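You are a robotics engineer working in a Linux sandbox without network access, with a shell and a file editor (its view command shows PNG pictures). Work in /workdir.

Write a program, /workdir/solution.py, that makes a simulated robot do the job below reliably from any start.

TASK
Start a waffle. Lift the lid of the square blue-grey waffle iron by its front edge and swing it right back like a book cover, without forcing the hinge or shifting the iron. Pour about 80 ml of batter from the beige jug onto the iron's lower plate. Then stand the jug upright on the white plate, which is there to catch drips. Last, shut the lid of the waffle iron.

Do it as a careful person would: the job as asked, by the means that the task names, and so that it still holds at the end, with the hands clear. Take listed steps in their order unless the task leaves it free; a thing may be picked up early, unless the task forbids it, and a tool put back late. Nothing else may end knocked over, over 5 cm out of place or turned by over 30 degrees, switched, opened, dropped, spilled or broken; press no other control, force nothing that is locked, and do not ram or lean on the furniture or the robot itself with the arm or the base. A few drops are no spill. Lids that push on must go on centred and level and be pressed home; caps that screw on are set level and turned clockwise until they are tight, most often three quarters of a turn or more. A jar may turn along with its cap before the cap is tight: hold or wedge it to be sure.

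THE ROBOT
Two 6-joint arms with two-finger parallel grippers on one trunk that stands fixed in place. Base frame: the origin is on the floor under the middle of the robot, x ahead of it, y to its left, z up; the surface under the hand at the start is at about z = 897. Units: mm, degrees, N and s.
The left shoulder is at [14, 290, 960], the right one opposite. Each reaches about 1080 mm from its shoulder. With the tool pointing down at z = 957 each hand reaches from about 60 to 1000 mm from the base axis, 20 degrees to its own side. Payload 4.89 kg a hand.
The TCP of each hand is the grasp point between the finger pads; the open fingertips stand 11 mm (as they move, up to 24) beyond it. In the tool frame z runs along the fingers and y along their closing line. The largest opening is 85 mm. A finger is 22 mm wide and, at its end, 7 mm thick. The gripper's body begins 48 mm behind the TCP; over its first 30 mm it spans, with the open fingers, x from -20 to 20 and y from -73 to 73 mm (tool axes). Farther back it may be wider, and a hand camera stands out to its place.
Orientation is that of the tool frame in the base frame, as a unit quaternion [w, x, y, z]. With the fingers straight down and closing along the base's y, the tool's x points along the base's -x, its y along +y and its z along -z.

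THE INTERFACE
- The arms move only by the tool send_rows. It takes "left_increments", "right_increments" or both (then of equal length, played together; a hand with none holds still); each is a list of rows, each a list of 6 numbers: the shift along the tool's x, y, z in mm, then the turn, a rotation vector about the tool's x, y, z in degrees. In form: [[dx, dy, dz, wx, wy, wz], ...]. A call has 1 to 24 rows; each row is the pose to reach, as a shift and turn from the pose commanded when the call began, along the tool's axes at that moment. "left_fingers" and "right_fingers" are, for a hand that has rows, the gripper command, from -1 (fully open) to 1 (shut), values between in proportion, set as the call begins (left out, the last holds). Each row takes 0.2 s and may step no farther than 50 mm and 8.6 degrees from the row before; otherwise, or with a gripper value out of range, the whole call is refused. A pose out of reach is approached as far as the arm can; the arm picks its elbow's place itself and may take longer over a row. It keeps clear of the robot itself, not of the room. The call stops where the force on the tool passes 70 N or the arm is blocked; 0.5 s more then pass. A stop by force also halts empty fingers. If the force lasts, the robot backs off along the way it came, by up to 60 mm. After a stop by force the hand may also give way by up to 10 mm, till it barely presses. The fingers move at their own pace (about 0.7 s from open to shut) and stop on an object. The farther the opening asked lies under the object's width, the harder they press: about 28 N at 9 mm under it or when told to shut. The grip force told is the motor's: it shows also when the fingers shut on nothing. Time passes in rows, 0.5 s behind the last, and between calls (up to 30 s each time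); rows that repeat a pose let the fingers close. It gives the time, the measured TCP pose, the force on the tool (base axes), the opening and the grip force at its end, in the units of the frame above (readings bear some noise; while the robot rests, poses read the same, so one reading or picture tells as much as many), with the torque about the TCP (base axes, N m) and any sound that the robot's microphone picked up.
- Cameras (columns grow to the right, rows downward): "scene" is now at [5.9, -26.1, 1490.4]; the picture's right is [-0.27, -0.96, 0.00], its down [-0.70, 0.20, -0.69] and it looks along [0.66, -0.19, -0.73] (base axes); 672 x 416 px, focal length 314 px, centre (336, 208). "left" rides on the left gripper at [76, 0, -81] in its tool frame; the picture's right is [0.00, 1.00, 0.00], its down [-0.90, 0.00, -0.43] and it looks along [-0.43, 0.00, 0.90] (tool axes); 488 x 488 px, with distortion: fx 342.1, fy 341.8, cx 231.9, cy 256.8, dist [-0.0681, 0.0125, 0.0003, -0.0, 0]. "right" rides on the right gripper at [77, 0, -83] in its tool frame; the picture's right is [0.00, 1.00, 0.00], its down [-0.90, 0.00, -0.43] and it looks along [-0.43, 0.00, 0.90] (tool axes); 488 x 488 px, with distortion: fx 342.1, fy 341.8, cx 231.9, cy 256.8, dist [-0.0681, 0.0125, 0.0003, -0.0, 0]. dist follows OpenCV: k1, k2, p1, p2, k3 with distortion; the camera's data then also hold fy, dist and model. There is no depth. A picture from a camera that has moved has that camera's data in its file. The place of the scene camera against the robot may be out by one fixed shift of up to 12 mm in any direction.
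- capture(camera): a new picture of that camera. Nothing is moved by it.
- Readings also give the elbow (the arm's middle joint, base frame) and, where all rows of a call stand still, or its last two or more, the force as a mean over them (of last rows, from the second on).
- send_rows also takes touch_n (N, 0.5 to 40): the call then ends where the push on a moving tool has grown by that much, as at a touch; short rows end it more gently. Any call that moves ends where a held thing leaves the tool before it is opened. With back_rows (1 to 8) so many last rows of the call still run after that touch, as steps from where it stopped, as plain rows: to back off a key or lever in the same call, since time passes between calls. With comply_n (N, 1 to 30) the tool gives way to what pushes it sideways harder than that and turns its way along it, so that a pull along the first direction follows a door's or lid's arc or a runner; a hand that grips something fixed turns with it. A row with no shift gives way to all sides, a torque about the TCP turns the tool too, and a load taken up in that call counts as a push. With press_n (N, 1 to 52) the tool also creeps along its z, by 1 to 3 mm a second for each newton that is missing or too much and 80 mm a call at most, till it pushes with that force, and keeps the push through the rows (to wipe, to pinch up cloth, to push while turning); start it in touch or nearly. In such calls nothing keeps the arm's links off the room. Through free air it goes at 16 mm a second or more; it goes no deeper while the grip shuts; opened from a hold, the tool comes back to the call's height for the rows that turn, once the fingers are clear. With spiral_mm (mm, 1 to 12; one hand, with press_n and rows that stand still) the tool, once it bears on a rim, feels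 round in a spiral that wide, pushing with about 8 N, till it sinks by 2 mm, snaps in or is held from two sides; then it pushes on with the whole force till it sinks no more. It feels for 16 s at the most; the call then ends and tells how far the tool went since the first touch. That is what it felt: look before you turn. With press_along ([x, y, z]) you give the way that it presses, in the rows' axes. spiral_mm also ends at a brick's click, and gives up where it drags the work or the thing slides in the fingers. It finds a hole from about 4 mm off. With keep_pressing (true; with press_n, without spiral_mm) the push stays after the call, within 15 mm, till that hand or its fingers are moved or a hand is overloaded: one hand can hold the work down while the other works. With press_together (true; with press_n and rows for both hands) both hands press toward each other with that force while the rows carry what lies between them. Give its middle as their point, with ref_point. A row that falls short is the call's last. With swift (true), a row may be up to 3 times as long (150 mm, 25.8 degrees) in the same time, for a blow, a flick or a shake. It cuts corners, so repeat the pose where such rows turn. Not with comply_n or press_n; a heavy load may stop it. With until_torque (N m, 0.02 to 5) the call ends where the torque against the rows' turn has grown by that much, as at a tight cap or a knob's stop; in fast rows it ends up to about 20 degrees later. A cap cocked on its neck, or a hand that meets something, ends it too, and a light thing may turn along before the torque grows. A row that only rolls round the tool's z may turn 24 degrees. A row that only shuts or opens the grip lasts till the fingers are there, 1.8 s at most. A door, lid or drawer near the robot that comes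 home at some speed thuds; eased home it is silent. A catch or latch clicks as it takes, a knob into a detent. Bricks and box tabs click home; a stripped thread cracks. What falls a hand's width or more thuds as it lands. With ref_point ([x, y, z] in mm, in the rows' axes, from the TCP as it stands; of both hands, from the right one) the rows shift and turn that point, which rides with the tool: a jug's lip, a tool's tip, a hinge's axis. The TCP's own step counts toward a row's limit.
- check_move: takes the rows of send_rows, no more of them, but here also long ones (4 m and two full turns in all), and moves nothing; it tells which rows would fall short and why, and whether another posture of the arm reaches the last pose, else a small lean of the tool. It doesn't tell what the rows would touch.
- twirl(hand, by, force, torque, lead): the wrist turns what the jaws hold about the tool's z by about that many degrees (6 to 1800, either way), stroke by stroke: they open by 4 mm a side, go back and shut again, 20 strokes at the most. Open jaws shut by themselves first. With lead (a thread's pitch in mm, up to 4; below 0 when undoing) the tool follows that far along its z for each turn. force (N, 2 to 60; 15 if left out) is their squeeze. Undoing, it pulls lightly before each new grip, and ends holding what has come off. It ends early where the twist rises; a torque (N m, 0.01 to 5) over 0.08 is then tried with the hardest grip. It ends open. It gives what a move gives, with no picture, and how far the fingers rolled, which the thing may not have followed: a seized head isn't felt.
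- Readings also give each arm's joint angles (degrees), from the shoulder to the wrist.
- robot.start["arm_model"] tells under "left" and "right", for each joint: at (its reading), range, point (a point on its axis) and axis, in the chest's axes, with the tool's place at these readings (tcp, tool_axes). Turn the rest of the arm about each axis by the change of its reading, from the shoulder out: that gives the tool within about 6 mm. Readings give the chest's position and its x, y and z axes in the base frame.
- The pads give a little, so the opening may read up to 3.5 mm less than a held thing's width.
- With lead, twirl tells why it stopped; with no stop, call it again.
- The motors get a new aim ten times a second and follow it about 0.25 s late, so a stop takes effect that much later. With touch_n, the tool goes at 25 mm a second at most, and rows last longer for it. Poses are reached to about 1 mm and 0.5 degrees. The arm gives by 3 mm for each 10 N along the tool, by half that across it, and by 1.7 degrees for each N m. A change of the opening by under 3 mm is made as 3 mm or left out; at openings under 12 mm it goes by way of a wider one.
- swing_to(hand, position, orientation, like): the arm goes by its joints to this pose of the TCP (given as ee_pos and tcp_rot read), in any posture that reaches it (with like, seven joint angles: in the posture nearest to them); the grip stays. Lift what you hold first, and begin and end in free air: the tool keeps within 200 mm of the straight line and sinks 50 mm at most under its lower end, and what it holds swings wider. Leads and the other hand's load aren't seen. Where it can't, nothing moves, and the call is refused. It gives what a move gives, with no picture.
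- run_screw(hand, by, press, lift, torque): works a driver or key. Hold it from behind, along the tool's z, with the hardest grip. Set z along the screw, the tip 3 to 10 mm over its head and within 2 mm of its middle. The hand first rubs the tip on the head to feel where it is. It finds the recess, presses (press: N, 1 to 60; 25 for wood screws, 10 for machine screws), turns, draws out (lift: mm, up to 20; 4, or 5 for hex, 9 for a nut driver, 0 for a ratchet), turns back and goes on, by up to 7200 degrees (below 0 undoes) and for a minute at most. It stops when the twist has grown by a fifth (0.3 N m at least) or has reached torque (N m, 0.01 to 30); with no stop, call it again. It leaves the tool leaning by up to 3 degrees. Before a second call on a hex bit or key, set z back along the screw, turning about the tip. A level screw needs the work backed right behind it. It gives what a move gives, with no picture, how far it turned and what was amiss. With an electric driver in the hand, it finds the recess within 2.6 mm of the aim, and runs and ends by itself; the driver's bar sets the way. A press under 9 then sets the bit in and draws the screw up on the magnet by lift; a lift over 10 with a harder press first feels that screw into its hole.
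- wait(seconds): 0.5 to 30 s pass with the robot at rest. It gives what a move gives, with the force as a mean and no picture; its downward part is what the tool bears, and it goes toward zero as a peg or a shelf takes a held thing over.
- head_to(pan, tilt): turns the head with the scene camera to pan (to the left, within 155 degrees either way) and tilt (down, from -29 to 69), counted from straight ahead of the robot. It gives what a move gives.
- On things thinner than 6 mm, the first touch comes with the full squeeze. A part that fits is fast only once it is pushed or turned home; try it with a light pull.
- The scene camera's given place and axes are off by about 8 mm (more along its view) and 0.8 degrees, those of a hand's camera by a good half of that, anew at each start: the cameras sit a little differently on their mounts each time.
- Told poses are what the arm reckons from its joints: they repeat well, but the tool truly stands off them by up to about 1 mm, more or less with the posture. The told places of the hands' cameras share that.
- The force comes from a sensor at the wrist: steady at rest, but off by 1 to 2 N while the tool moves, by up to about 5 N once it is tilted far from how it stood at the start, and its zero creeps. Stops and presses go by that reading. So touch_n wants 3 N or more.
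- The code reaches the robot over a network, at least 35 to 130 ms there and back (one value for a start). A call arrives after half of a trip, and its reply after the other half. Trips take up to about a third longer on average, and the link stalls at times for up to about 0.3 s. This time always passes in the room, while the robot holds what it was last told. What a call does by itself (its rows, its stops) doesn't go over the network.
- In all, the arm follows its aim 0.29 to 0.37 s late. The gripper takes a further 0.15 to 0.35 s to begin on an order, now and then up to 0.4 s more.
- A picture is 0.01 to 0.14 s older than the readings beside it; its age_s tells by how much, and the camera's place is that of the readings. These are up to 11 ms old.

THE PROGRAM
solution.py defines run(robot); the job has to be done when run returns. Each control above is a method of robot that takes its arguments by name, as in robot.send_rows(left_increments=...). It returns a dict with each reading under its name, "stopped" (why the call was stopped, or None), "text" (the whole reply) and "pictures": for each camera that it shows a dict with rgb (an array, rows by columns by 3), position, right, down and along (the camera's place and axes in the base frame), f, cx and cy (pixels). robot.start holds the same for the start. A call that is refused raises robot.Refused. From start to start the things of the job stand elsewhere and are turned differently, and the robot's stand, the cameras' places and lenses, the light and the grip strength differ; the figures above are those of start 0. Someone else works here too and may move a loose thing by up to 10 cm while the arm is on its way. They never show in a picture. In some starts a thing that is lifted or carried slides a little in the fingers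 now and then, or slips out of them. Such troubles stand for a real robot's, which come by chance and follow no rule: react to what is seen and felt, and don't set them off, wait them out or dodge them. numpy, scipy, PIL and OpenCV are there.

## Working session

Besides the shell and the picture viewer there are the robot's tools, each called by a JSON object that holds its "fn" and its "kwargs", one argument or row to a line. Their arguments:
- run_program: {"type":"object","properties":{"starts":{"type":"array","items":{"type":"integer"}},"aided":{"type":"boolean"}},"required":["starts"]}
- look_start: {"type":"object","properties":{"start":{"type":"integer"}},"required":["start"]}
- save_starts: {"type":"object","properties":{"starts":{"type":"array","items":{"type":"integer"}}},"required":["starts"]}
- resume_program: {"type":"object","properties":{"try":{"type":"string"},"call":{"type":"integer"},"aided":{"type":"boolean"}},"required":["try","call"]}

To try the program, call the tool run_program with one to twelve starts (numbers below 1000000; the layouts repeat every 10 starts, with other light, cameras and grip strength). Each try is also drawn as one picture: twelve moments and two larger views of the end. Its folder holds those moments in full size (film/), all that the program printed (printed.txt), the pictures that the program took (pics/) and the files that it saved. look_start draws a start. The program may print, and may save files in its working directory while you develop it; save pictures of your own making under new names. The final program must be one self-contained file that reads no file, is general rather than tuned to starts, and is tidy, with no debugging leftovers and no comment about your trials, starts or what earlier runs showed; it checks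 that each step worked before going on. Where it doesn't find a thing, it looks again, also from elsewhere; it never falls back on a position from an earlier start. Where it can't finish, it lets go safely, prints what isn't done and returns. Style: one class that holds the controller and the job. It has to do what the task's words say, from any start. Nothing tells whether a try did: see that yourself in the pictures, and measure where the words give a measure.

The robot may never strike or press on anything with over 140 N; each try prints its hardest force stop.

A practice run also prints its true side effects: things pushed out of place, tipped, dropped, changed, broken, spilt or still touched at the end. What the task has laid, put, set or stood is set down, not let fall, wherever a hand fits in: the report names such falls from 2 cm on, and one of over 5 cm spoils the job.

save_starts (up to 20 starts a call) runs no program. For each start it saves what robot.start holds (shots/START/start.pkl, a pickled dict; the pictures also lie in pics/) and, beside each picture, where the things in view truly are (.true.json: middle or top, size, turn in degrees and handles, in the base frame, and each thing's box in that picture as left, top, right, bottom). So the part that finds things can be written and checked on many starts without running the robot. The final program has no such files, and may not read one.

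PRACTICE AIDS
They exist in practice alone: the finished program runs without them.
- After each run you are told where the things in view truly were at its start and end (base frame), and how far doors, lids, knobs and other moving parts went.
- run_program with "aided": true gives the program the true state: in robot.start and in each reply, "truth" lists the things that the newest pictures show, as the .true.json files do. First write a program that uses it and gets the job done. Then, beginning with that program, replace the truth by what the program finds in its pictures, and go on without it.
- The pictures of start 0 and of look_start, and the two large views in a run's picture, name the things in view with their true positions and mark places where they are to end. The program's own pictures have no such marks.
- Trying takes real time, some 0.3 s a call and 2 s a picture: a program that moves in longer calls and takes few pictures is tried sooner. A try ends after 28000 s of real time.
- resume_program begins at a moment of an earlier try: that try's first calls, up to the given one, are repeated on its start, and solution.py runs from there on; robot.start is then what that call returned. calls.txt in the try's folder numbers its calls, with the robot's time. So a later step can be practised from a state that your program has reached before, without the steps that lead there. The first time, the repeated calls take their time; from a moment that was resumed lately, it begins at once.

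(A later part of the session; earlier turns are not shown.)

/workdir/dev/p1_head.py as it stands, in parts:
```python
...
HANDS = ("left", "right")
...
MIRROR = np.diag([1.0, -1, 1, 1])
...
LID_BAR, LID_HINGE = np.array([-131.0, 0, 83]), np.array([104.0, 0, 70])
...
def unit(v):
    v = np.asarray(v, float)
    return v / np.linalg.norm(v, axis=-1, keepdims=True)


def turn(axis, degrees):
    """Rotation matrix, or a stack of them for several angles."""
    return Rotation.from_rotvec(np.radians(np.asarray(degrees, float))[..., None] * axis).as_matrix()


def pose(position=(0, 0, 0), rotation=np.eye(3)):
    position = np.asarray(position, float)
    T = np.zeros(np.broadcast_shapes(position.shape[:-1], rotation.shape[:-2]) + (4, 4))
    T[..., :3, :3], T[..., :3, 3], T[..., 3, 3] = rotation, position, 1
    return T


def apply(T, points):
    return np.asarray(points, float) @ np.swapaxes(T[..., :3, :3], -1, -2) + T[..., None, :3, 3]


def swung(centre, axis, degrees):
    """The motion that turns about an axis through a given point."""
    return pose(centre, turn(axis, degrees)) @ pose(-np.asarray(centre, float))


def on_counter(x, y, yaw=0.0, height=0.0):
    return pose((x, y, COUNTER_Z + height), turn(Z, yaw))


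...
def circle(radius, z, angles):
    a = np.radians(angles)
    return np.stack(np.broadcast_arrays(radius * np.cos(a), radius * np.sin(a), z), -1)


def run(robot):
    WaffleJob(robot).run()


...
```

View /workdir/dev/v1.png

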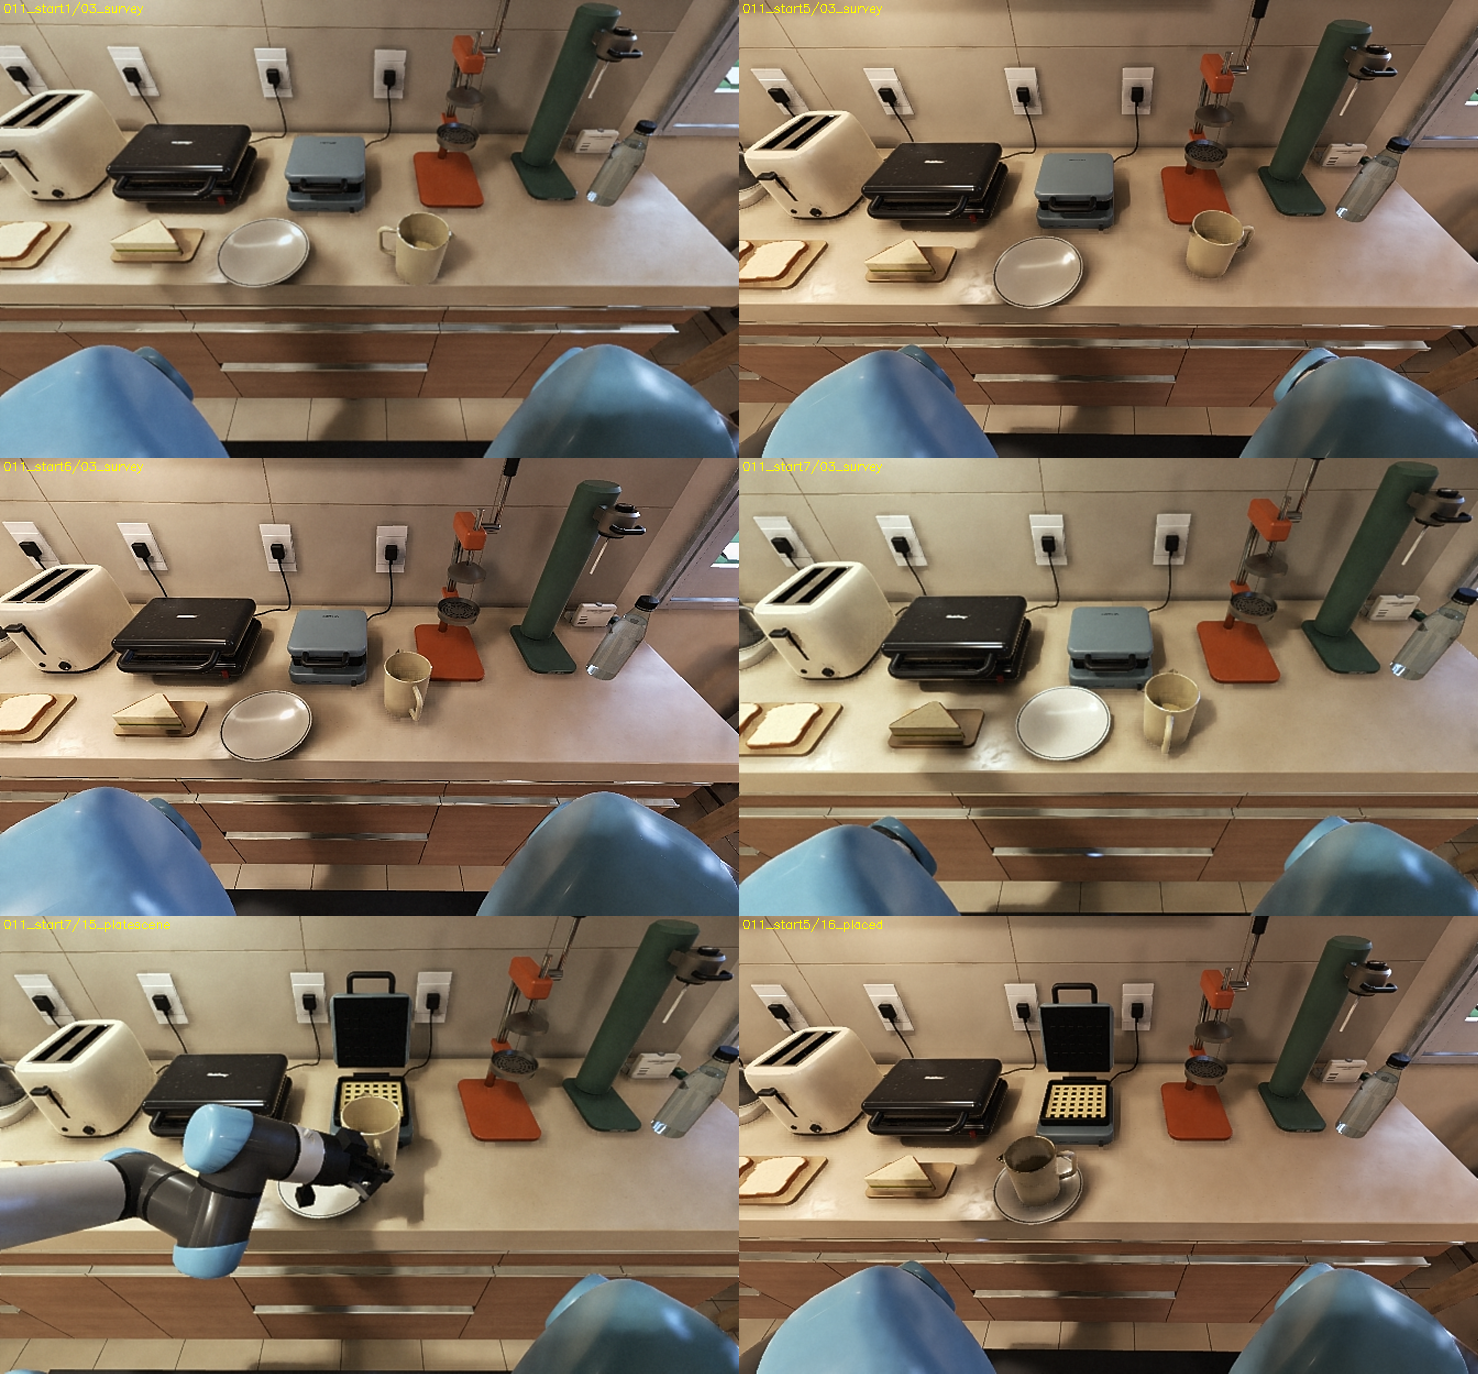

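View /workdir/dev/v.png

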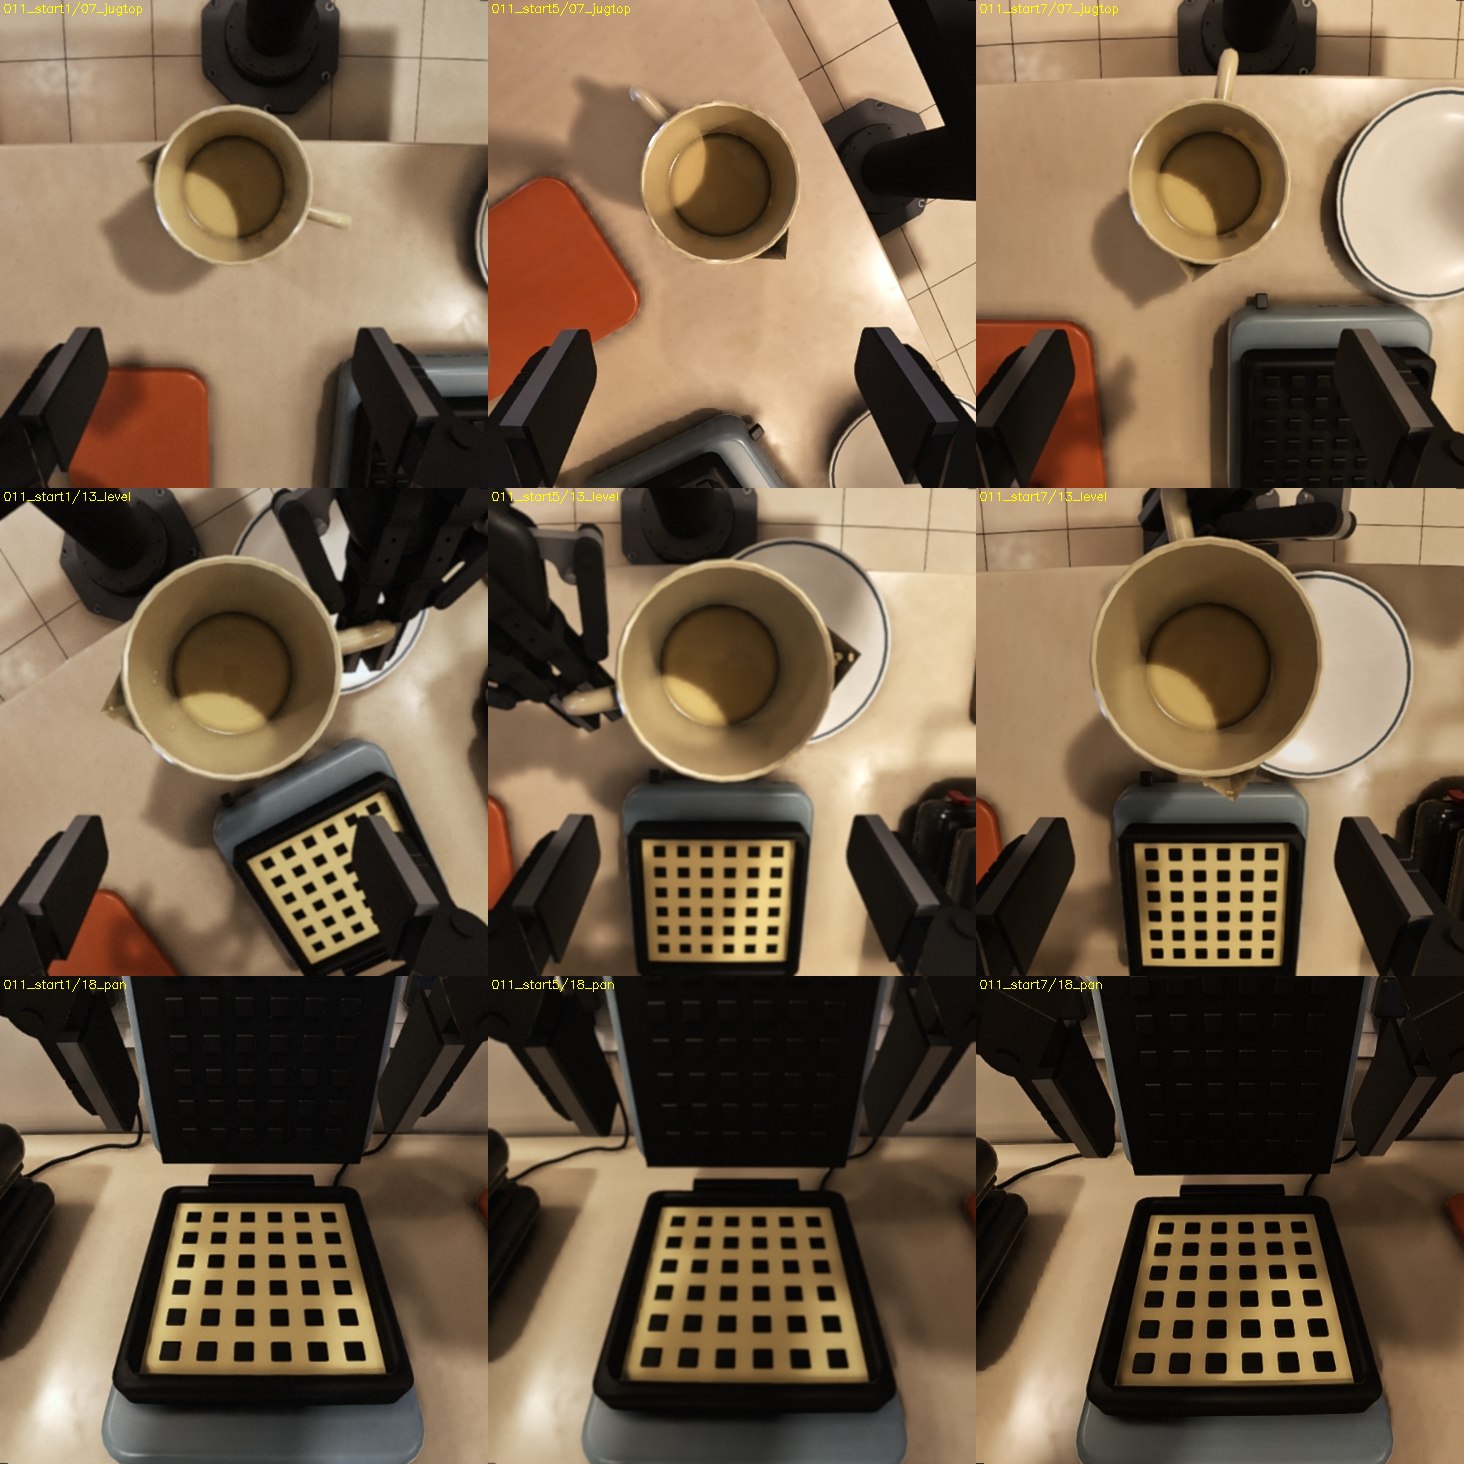

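```bash
cd /workdir; python3 - <<'E'
import pickle,cv2,numpy as np
d=pickle.load(open('runs/011_start1/04_irontop.pkl','rb'))
for t in d['truth']: print({k:v for k,v in t.items() if k!='box'})
d=pickle.load(open('runs/011_start1/03_survey.pkl','rb')); print({k:v for k,v in d['pic'].items() if k!='rgb'})
ims=[]
for f in ['011_start1/09_level','011_start7/09_level','011_start8/13_level']:
    d=pickle.load(open(f'runs/{f}.pkl','rb'))
    im=d['pic']['rgb'][50:320,100:370,::-1]
    ims.append(cv2.resize(im,None,fx=1.85,fy=1.85,interpolation=cv2.INTER_CUBIC))
ims2=[]
for f in ['011_start1/09_level','011_start7/09_level','011_start8/13_level']:
    d=pickle.load(open(f'runs/{f}.pkl','rb'))
    im=(255*(d['pic']['rgb'][110:260,160:310,::-1]/255.)**0.7).astype(np.uint8)
    ims2.append(cv2.resize(im,(500,500),interpolation=cv2.INTER_CUBIC))
cv2.imwrite('dev/v.png',np.vstack([np.hstack(ims),np.hstack(ims2)]))
E
nproc; free -g | head -2
```

```text
{'name': 'waffle iron lid', 'centre': [766.0, 100.0, 979.0], 'handles': [[635.0, 100.0, 980.0]], 'moves': 'turns', 'axis': [0.0, 1.0, 0.0], 'pivot': [870.0, 100.0, 967.0], 'now': -0.0, 'shut_open': [0.0, 100.0]}
{'name': 'batter jug', 'centre': [477.0, -96.0, 957.0], 'size': [146.0, 104.0, 120.0], 'yaw': -106.0, 'tilt': 0, 'foot_top_z': [897.0, 1017.0]}
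{'name': 'waffle iron', 'centre': [761.0, 100.0, 929.0], 'size': [200.0, 226.0, 64.0], 'yaw': -90.0, 'tilt': 0, 'foot_top_z': [897.0, 961.0]}
{'name': 'side plate', 'centre': [505.0, 223.0, 908.0], 'size': [206.0, 206.0, 22.0], 'yaw': -6.0, 'tilt': 0, 'foot_top_z': [897.0, 918.0]}
{'name': 'waffle iron switch', 'centre': [640.0, 32.0, 915.0], 'handles': [[636.0, 32.0, 913.0]], 'moves': 'turns', 'axis': [0.0, 1.0, 0.0], 'pivot': [648.0, 32.0, 918.0], 'now': -25.0, 'shut_open': [-25.0, 25.0]}
{'name': 'citrus press ram', 'centre': [770.0, -230.0, 1161.0], 'moves': 'slides', 'axis': [0.0, 0.0, -1.0], 'now': -0.0, 'shut_open': [0.0, 70.0]}
{'name': 'sandwich press switch', 'centre': [659.0, 360.0, 925.0], 'handles': [[657.0, 360.0, 918.0]], 'moves': 'turns', 'axis': [0.0, -1.0, 0.0], 'pivot': [661.0, 360.0, 925.0], 'now': -7.0, 'shut_open': [-7.0, 7.0]}
{'name': 'citrus press', 'centre': [790.0, -230.0, 1069.0], 'size': [170.0, 250.0, 345.0], 'yaw': -90.0, 'tilt': 0, 'foot_top_z': [897.0, 1242.0]}
{'name': 'sandwich press plug', 'centre': [1034.0, 270.0, 1090.0], 'size': [36.0, 40.0, 43.0], 'yaw': -90.0, 'tilt': 90, 'foot_top_z': [1070.0, 1110.0]}
{'name': 'waffle iron plug', 'centre': [1034.0, -70.0, 1090.0], 'size': [36.0, 40.0, 43.0], 'yaw': -90.0, 'tilt': 90, 'foot_top_z': [1070.0, 1110.0]}
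{'position': array([ 1.1200e+01, -1.0000e-01,  1.4932e+03]), 'right': array([-0.0014, -1.    ,  0.    ]), 'down': array([-0.7068,  0.001 , -0.7074]), 'along': array([ 0.7074, -0.001 , -0.7068]), 'f': 310.6, 'cx': 336.0, 'cy': 208.0, 'age_s': 0.019}
2
               total        used        free      shared  buff/cache   available
Mem:               3           0           3           0           0           3
```

View /workdir/dev/v.png

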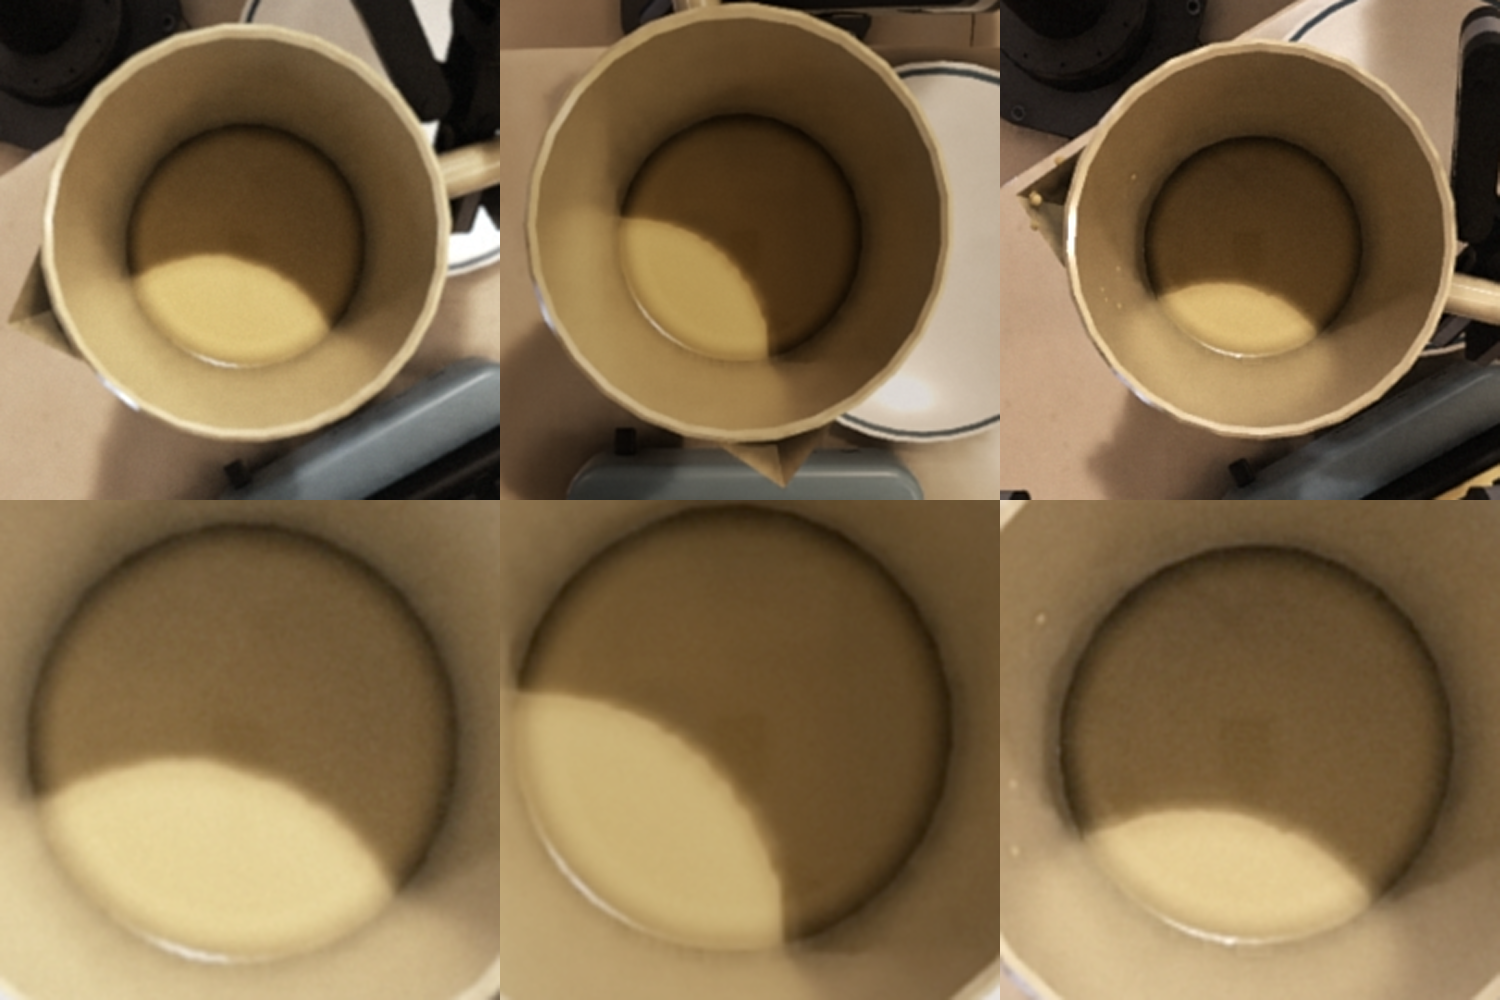

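```bash
mkdir -p /workdir/dev/vis; cd /workdir; cat > dev/vis/eng.py <<'E'
"""dev copy of the vision engine, with free dimensions"""
import sys; sys.path.insert(0,'/workdir')
import pickle, glob, time, json
from types import SimpleNamespace
from itertools import product
import numpy as np, cv2
from scipy import ndimage
from scipy.spatial.transform import Rotation
exec(open('/workdir/dev/p1_head.py').read().split('def run(robot)')[0])

def line(a, b, count):
    return np.linspace(a, b, count)

def edges(points, radius=0.0, facing=(0, 0, 0), also=(0, 0, 0), shade=0):
    points = np.asarray(points, float)
    along = unit(np.gradient(points, axis=0, edge_order=2))
    rest = [np.broadcast_to(v, points.shape) for v in (facing, also)] + [np.broadcast_to(v, len(points)) for v in (radius, shade)]
    return np.vstack([np.column_stack([points, way * along] + rest) for way in (1, -1)])

def ring(radius, z, count, facing=1, shade=0, also=(0, 0, 0)):
    outward = circle(1.0, 0.0, np.linspace(0, 360, count, endpoint=False))
    return edges(radius * outward + z * Z, 0, facing * outward, also, shade)

def rounded_edges(front, back, half, corner, z, fillet, also=(0, 0, 0), shade=0):
    """The edge round a rounded rectangle, itself rounded by a fillet."""
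    rows = []
    centres = [(back - corner, half - corner, z), (front + corner, half - corner, z), (front + corner, corner - half, z), (back - corner, corner - half, z)]
    for k, centre in enumerate(centres):
        outward = circle(1.0, 0.0, 90 * k + np.array([15, 45, 75]))
        rows.append(edges(centre + (corner - fillet) * outward, fillet, outward, also, shade))
        side = circle(1.0, 0.0, 90 * k + 90)
        rows.append(edges(line(centre, centres[(k + 1) % 4], 14) + (corner - fillet) * side, fillet, side, also, shade))
    return np.vstack(rows)

def bent(corners, bend, counts):
    """Points along straight runs through the corners, joined by bends; one array per run or bend."""
    corners = np.asarray(corners, float)
    ways = unit(np.diff(corners, axis=0))
    starts = corners[:-1] + np.r_[0, [bend] * (len(ways) - 1)][:, None] * ways
    ends = corners[1:] - np.r_[[bend] * (len(ways) - 1), 0][:, None] * ways
    s = np.array([0.2, 0.4, 0.6, 0.8])[:, None]
    return ([line(a, b, n) for a, b, n in zip(starts, ends, counts)]
            + [(1 - s) ** 2 * a + 2 * s * (1 - s) * c + s ** 2 * b for a, c, b in zip(ends, corners[1:], starts[1:])])

D0 = dict(f_x=11., f_y1=1.5, f_y2=7.5, f_tip=11., f_tip2=11., f_far=-11., f_y0=0., f_lean=0.,
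          b_front=-118., b_back=108., b_half=100., b_corner=25., b_top=38., b_fil=12., b_low=4., b_lowin=0.,
          p_half=88., p_corner=10., p_top=64., p_fil=3., p_low=38.,
          l_front=-100., l_back=100., l_half=100., l_corner=25., l_top=100., l_fil=12., l_low=70., l_lowfil=6.,
          u_half=86., u_z=64.,
          h_x=-131., h_z=83., h_y=47., h_r=7.8, h_bend=14.,
          j_rim=51.6, j_in=49.2, j_top=120., j_r0=48., j_r1=51.6, j_foot=47., j_hr=6., j_hx0=-85., j_hx1=-88., j_hz0=34., j_hz1=101., j_hz0w=29., j_hz1w=104., j_bend=15.,
          s_tip=65., s_half=15., s_z=120.,
          pl_in=92., pl_out=96., pl_edge=103., pl_zin=19., pl_zout=20., pl_z=21.)

def shapes(d):
    d = SimpleNamespace(**d)
    S = {}
    S['finger'] = np.vstack([
        edges(line((d.f_x, d.f_y1 - d.f_lean, -23), (d.f_x, d.f_y1, 7), 14), facing=-Y, shade=-1),
        edges(line((d.f_x, d.f_y2 - d.f_lean, -23), (d.f_x, d.f_y2, -3), 10), facing=Y, shade=-1),
        edges(line((d.f_x, 2, d.f_tip), (d.f_x, 6, d.f_tip), 5), facing=Z),
        edges(line((7, d.f_y0, d.f_tip2), (-4, d.f_y0, d.f_tip2), 7), facing=Z, shade=1),
        edges(line((d.f_far, d.f_y0, 2), (d.f_far, d.f_y0 - d.f_lean, -22), 14), facing=-X, shade=1)])
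    S['iron'] = np.vstack([
        rounded_edges(d.b_front, d.b_back, d.b_half, d.b_corner, d.b_top - d.b_fil, d.b_fil, Z),
        rounded_edges(d.b_front + d.b_lowin, d.b_back - d.b_lowin, d.b_half - d.b_lowin, d.b_corner, d.b_low, 0, -Z),
        rounded_edges(-d.p_half, d.p_half, d.p_half, d.p_corner, d.p_top - d.p_fil, d.p_fil, Z, 1),
        rounded_edges(-d.p_half, d.p_half, d.p_half, d.p_corner, d.p_low, 0, -Z, 1)])
    S['lid'] = np.vstack([
        rounded_edges(d.l_front, d.l_back, d.l_half, d.l_corner, d.l_top - d.l_fil, d.l_fil, Z),
        rounded_edges(d.l_front, d.l_back, d.l_half, d.l_corner, d.l_low + d.l_lowfil, d.l_lowfil, -Z),
        rounded_edges(-d.u_half, d.u_half, d.u_half, 2, d.u_z, 0, shade=1)]
        + [edges(run, d.h_r, shade=1) for run in bent([(-103, d.h_y, d.h_z), (d.h_x, d.h_y, d.h_z), (d.h_x, -d.h_y, d.h_z), (-103, -d.h_y, d.h_z)], d.h_bend, (4, 20, 4))])
    S['jug'] = np.vstack([
        ring(d.j_rim, d.j_top, 40), ring(d.j_in, d.j_top, 40, facing=-1, shade=-1),
        edges(line((0, 0, 8), (0, 0, 112), 14), np.linspace(d.j_r0, d.j_r1, 14)), ring(d.j_foot, 1, 30, also=-Z)])
    S['handle'] = np.vstack(
        [edges(run, d.j_hr) for run in bent([(-54, 0, d.j_hz0w), (d.j_hx0, 0, d.j_hz0), (d.j_hx1, 0, d.j_hz1), (-55, 0, d.j_hz1w)], d.j_bend, (7, 14, 8))]
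        + [edges(line((52, side * d.s_half * .85, d.s_z), (d.s_tip, 0, d.s_z), 6)[:-1], facing=X) for side in (1, -1)])
    S['plate'] = np.vstack([ring(d.pl_in, d.pl_zin, 48, shade=-1), ring(d.pl_out, d.pl_zout, 48, shade=1), ring(d.pl_edge, d.pl_z, 48, shade=-1)])
    S['level'] = ring(1.0, 0.0, 90, shade=1)
    return S

BULK = {"iron": [((-93, -75, 0), (83, 75, 38), 25), ((-78, -78, 0), (78, 78, 64), 10)],
        "lid": [((-75, -75, 68), (75, 75, 100), 25), ((-78, -78, 60), (78, 78, 80), 8), ((-131, -44, 73), (-131, 44, 93), 10)],
        "jug": [((0, 0, 0), (0, 0, 120), 51)], "handle": [((-86, 0, 94), (-50, 0, 112), 8)]}
FINGER_BALLS = ((1, 4, 10, 13), (1, 9, -15, 15), (0.5, 32, -45, 22), (0.3, 35, -72, 22))

def make_view(pic, mount=np.eye(4)):
    told = pose(pic["position"], np.column_stack([pic["right"], pic["down"], pic["along"]]))
    told[:3, :3] = Rotation.from_matrix(told[:3, :3]).as_matrix()
    lab = cv2.cvtColor(np.asarray(pic["rgb"], np.float32) / 255, cv2.COLOR_RGB2Lab) * np.float32((1, 1.5, 1.5))
    soft = cv2.GaussianBlur(lab, (0, 0), 0.8)
    gx, gy = (cv2.Sobel(soft, cv2.CV_32F, dx, 1 - dx, scale=1 / 8) for dx in (1, 0))
    energy = (gx * gx + gy * gy).sum(2, keepdims=True)
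    grain = np.stack([(gx * gx - gy * gy).sum(2), 2 * (gx * gy).sum(2)], -1) / (energy + 1.5 ** 2)
    return SimpleNamespace(rgb=pic['rgb'], lab=lab, slope=(gx, gy), grain=grain, told=told, frame=told @ mount,
                           focal=np.array([pic["f"], pic.get("fy", pic["f"])]), centre=np.array([pic["cx"], pic["cy"]]),
                           lens=np.asarray(pic.get("dist", np.zeros(5)), float), balls=None)

def project(view, points):
    local = (points - view.frame[:3, 3]) @ view.frame[:3, :3]
    depth = np.maximum(local[..., 2], 1e-3)
    x, y = np.clip(local[..., 0] / depth, -2, 2), np.clip(local[..., 1] / depth, -2, 2)
    k1, k2, p1, p2, k3 = view.lens
    r2 = x * x + y * y
    gain = 1 + r2 * (k1 + r2 * (k2 + r2 * k3)) + 2 * p1 * y + 2 * p2 * x
    return np.stack([x * gain + p2 * r2, y * gain + p1 * r2], -1) * view.focal + view.centre

def contour(view, frames, S, thin=1):
    """points, pixels, outward normals, shades, seen"""
    out = []
    for name, T in frames.items():
        rows = S[name.split()[0]][::thin]
        back = np.swapaxes(T[..., :3, :3], -1, -2)
        centre, along = apply(T, rows[:, :3]), unit(rows[:, 3:6] @ back)
        sight = centre - view.frame[:3, 3]
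        sight -= (sight * along).sum(-1, keepdims=True) * along
        distance = np.linalg.norm(sight, axis=-1, keepdims=True)
        share = np.minimum(rows[:, 12:13] / distance, 1)
        normal = (np.sqrt(1 - share ** 2) * np.cross(along, sight) - share * sight) / distance
        points = centre + rows[:, 12:13] * normal
        pixels = project(view, points)
        step = project(view, points + along) - pixels + 1e-9
        seen = (share[..., 0] < 0.9) & np.all((pixels > 4) & (pixels < np.array(view.lab.shape[1::-1]) - 5), -1)
        for k in (6, 9):
            seen &= (normal * (rows[:, k:k + 3] @ back)).sum(-1) >= 0
        out.append((points, pixels, unit(step[..., ::-1] * (1, -1)), np.broadcast_to(rows[:, 13], seen.shape)[..., None], seen[..., None]))
    points, pixels, normals, shades, seen = (np.concatenate(part, -2) for part in zip(*out))
    return points, pixels, normals, shades[..., 0], seen[..., 0]

def gaps(solid, points):
    frame, low, high, rounding = solid
    local = (points - frame[:3, 3]) @ frame[:3, :3]
    beyond = np.maximum(low - local, local - high)
    return np.linalg.norm(np.maximum(beyond[..., :2], 0), axis=-1) - rounding, beyond[..., 2]

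def hidden(view, points, frames):
    eye = view.frame[:3, 3]
    ray = points[:, None] + np.linspace(4, 240, 60)[:, None] * unit(eye - points)[:, None]
    ahead = np.linspace(4, 240, 60) < np.linalg.norm(eye - points, axis=1)[:, None]
    blocked = np.zeros(len(points), bool)
    for name, T in frames.items():
        for box in BULK.get(name, ()):
            blocked |= ((np.maximum(*gaps((T, *box), ray)) < -4) & ahead).any(1)
    if view.balls is not None:
        centres, radii = view.balls
        way = points - eye
        share = np.clip((centres - eye) @ way.T / (way * way).sum(1), 0, 1)
        blocked |= (np.linalg.norm(eye + share[..., None] * way - centres[:, None], axis=-1) < radii[:, None]).any(0)
    return blocked

def sample(image, pixels):
    return cv2.remap(image, *np.moveaxis(pixels.astype(np.float32), -1, 0), cv2.INTER_LINEAR, borderMode=cv2.BORDER_CONSTANT)

def search(view, model, candidates, S, blur=1.5, thin=1):
    field = cv2.GaussianBlur(view.grain, (0, 0), blur)
    scores = []
    for batch in np.array_split(candidates, len(candidates) // 500 + 1):
        _, pixels, normals, _, seen = contour(view, model(batch), S, thin)
        nx, ny = normals[..., 0], normals[..., 1]
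        grain = sample(field, pixels)
        scores.append((seen * (grain[..., 0] * (nx * nx - ny * ny) + grain[..., 1] * 2 * nx * ny)).sum(1) / (seen.sum(1) + 10))
    return np.concatenate(scores)

def find_edges(view, pixels, normals, shades, reach):
    steps = np.arange(-2 * reach, 2 * reach + 0.1, 0.25)
    along = normals[:, ::-1] * (1, -1)
    slope = 0
    for shift in (-1, 0, 1):
        at = (pixels + shift * along)[:, None] + steps[:, None] * normals[:, None]
        slope = slope + sum(sample(g, at) * normals[:, k, None, None] for k, g in enumerate(view.slope)) / 3
    strength = np.linalg.norm(slope, axis=-1) * (shades[:, None] * slope[..., 0] >= 0)
    smooth = ndimage.gaussian_filter1d(strength, 1.5, axis=1)
    left, middle, right = smooth[:, :-2], smooth[:, 1:-1], smooth[:, 2:]
    merit = ((middle > left) & (middle >= right)) * middle / (middle + 4) * np.exp(-0.5 * (steps[1:-1] / reach) ** 2)
    best = np.arange(len(pixels)), merit.argmax(1)
    offset = steps[1:-1][best[1]] + 0.125 * (left[best] - right[best]) / np.minimum(left[best] - 2 * middle[best] + right[best], -1e-9)
    return offset, np.where(merit[best] > 0, middle[best] ** 2 / (middle[best] ** 2 + 1.5 ** 2), 0)

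def refine(view, model, start, spread, S, others={}, reaches=(4, 3, 2, 1.5, 1, 1), prior=None):
    spread = np.asarray(spread, float); values = np.array(start, float); prior = values.copy() if prior is None else prior
    for k, reach in enumerate(reaches):
        trial = values + np.vstack([0 * spread, np.diag(spread) / 100])
        points, pixels, normals, shades, seen = contour(view, model(trial), S)
        use = np.flatnonzero(seen[0])
        use = use[~hidden(view, points[0, use], {**others, **model(values)})]
        if len(use) < 10: return values, 0.0, None
        offset, weight = find_edges(view, pixels[0, use], normals[0, use], shades[0, use], reach)
        J = 100 * ((pixels[1:, use] - pixels[0, use]) * normals[0, use]).sum(-1).T
        step = np.zeros(len(values))
        for _ in range(4):
            w = weight / (1 + ((offset - J @ step) / (0.5 * reach)) ** 2) ** 2
            step = np.linalg.solve(J.T @ (w[:, None] * J) + np.eye(len(values)), J.T @ (w * offset) - (values - prior) / spread)
        values = values + step * spread
    rest = offset - J @ step
    return values, np.mean(weight * (np.abs(rest) < 1)), SimpleNamespace(use=use, pixels=pixels[0, use], normals=normals[0, use], offset=offset, weight=weight, rest=rest)

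def grid(centre, spans, steps):
    axes = [c + np.arange(-(span // step), span // step + 1) * step for c, span, step in zip(centre, spans, steps)]
    return np.stack(np.meshgrid(*axes), -1).reshape(-1, len(axes))

def moved(v):
    v = np.asarray(v, float)
    return pose(v[..., :3], Rotation.from_rotvec(np.radians(v[..., 3:6])).as_matrix())

def finger_frames(T, width):
    return {'finger a': T @ pose(width / 2 * Y), 'finger b': T @ MIRROR @ pose(width / 2 * Y)}

def calibrate(view, tool, width, S):
    view.frame = view.told
    inner = np.linalg.inv(view.told) @ tool
    model = lambda v: finger_frames(view.told @ moved(v) @ inner, width)
    cands = grid(np.zeros(6), (13, 13, 20, 0, 0, 0), (1.6, 1.6, 3, 1, 1, 1))
    sc = search(view, model, cands, S, 2.5, 3)
    v, sup, info = refine(view, model, cands[sc.argmax()], (4, 4, 6, .3, .3, .3), S, prior=np.zeros(6))
    return np.linalg.inv(moved(v)), sup, info, v

def true_frames(d):
    F = {}
    t = {x['name']: x for x in d['truth'] or []}
    if 'waffle iron lid' in t:
        l = t['waffle iron lid']; F['iron'] = on_counter(l['pivot'][0] - 104, l['pivot'][1]); F['lid'] = F['iron'] @ swung(LID_HINGE, Y, l['now'])
    if 'side plate' in t: F['plate'] = on_counter(*t['side plate']['centre'][:2])
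    if 'batter jug' in t:
        j = t['batter jug']; R = turn(Z, j['yaw']) @ turn(Y, j['tilt'])
        F['jug'] = F['handle'] = pose(np.array(j['centre']) - R @ [-21, 0, 60], R)
    return F

def load(f, mount=np.eye(4)):
    d = pickle.load(open(f, 'rb')); v = make_view(d['pic'], mount); v.d = d; v.name = f
    balls = []
    for h in HANDS:
        b = [(0, side * (d['width'][h] / 2 * share + y), z, r) for side in (1, -1) for share, y, z, r in FINGER_BALLS]
        if h != d['cam']: b += [(0, 0, z, 45) for z in (-100, -145, -190, -230, -262)] + [(80, 0, -92, 32)]
        b = np.array(b, float); balls.append(np.c_[apply(d['tool'][h], b[:, :3]), b[:, 3]])
    b = np.vstack(balls); v.hands = (b[:, :3], b[:, 3])
    return v

def draw(view, frames, S, sc=2, info=None, gamma=0.7, occl=True):
    im = cv2.resize((255 * (view.rgb[..., ::-1] / 255.) ** gamma).astype(np.uint8), None, fx=sc, fy=sc, interpolation=cv2.INTER_CUBIC)
    if frames:
        points, pixels, normals, shades, seen = contour(view, frames, S)
        if occl: seen = seen & ~hidden(view, points, frames)
        for (u, v), s in zip(pixels[seen], shades[seen]):
            cv2.circle(im, (int(((u + .5) * sc - .5) * 16), int(((v + .5) * sc - .5) * 16)), 20, {0: (255, 0, 255), 1: (0, 0, 255), -1: (255, 128, 0)}[int(s)], -1, cv2.LINE_AA, 4)
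    return im
E
cat > dev/vis/a1.py <<'E'
from eng import *
S=shapes(D0)
ims=[]; allv=[]
for r in sorted(glob.glob('/workdir/runs/011_start*')):
    for f in sorted(glob.glob(r+'/*_park.pkl')+glob.glob(r+'/04_irontop.pkl')+glob.glob(r+'/07_jugtop.pkl')):
        v=load(f); c=v.d['cam']; t=time.time()
        M,sup,info,val=calibrate(v,v.d['tool'][c],v.d['width'][c],S)
        print(f[14:],c,val.round(2),round(sup,2),round(np.sqrt(np.average(info.rest**2,weights=info.weight)),2),round(time.time()-t,2)); allv.append(val)
        if len(ims)<3:
            v.frame=v.told@M; ims.append(draw(v,finger_frames(v.d['tool'][c],v.d['width'][c]),S,3,gamma=.5)[880:1360])
print(np.mean(allv,0).round(2),np.std(allv,0).round(2))
cv2.imwrite('/workdir/dev/v.png',np.vstack(ims))
E
cd dev/vis; python3 a1.py
```

```text
011_start1/01_park.pkl left [-1.47  4.95 -2.12 -0.12  0.05 -0.09] 0.48 0.43 0.1
011_start1/02_park.pkl right [-1.05  2.06 -3.4  -0.05 -0.02  0.03] 0.68 0.37 0.09
011_start1/04_irontop.pkl left [-1.15  3.73 -0.71 -0.08  0.17  0.13] 0.58 0.3 0.09
011_start1/07_jugtop.pkl right [-1.33  3.24 -5.61 -0.1  -0.    0.01] 0.47 0.15 0.09
011_start10/01_park.pkl left [ 1.79 -2.33  3.51  0.06  0.    0.11] 0.48 0.33 0.09
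011_start10/02_park.pkl right [ 1.79  0.72 -4.62 -0.07 -0.08  0.  ] 0.69 0.19 0.09
011_start10/04_irontop.pkl left [ 2.81 -3.17  4.08  0.07 -0.01 -0.03] 0.5 0.37 0.08
011_start10/07_jugtop.pkl right [ 2.08  0.75 -4.81 -0.09 -0.05  0.07] 0.68 0.21 0.08
011_start3/01_park.pkl left [ 1.97  6.34 -3.67 -0.05  0.09  0.12] 0.56 0.67 0.09
011_start3/02_park.pkl right [ 4.57  4.17 -4.69 -0.12 -0.07 -0.1 ] 0.47 0.58 0.09
011_start3/04_irontop.pkl left [ 1.91  5.83 -3.36 -0.04  0.08  0.18] 0.53 0.51 0.09
011_start3/07_jugtop.pkl right [ 3.34  3.02 -2.82  0.    0.06  0.  ] 0.56 0.52 0.1
011_start5/01_park.pkl left [ 1.43  2.47 -6.13 -0.14  0.13  0.18] 0.53 0.47 0.09
011_start5/02_park.pkl right [  2.06   2.63 -12.91  -0.13  -0.13  -0.28] 0.64 0.25 0.09
011_start5/04_irontop.pkl left [ 1.36  1.32 -4.81 -0.01 -0.12 -0.19] 0.61 0.35 0.09
011_start5/07_jugtop.pkl right [ 1.88  0.8  -9.88 -0.14 -0.22 -0.32] 0.69 0.21 0.09
011_start6/01_park.pkl left [ 1.68 -0.51 -4.41 -0.08  0.05  0.12] 0.49 0.5 0.09
011_start6/02_park.pkl right [-4.66 -1.4   6.42  0.04 -0.05 -0.07] 0.68 0.21 0.09
011_start6/04_irontop.pkl left [ 1.08 -2.05 -3.    0.02 -0.12 -0.19] 0.62 0.44 0.09
011_start6/07_jugtop.pkl left [ 1.33 -0.26 -6.53 -0.   -0.12 -0.04] 0.53 0.39 0.09
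011_start7/01_park.pkl left [ 0.37 -2.9  -0.56  0.08  0.02  0.01] 0.44 1.23 0.09
011_start7/02_park.pkl right [ -1.87   2.72 -13.43  -0.1    0.06  -0.13] 0.66 0.26 0.08
011_start7/04_irontop.pkl left [-0.23 -3.7  -1.02  0.01  0.1   0.14] 0.65 0.27 0.09
011_start7/07_jugtop.pkl right [ -1.99   0.82 -10.15  -0.08   0.03  -0.09] 0.56 0.55 0.09
011_start8/01_park.pkl left [-1.42  4.37  1.7  -0.03 -0.03 -0.06] 0.65 0.28 0.1
011_start8/02_park.pkl right [ 0.17  1.49  5.3   0.05 -0.09 -0.34] 0.46 0.2 0.09
011_start8/04_irontop.pkl left [-1.71  3.61  4.16 -0.02 -0.07 -0.08] 0.57 0.31 0.09
011_start8/07_jugtop.pkl left [-1.65  4.83  1.58 -0.02 -0.03 -0.01] 0.47 0.48 0.09
011_start9/01_park.pkl left [ 7.07 -0.8  11.72  0.    0.13  0.08] 0.66 0.57 0.09
011_start9/02_park.pkl right [-0.93  2.12 -1.42  0.02 -0.16 -0.08] 0.65 0.21 0.09
011_start9/04_irontop.pkl left [ 7.330e+00 -9.900e-01  1.048e+01 -4.000e-02 -1.000e-02 -3.000e-01] 0.58 0.59 0.09
011_start9/07_jugtop.pkl left [ 7.43  0.12  8.49 -0.    0.06  0.17] 0.52 0.33 0.09
[ 1.06  1.37 -1.64 -0.04 -0.01 -0.03] [2.75 2.66 6.08 0.06 0.09 0.14]
```

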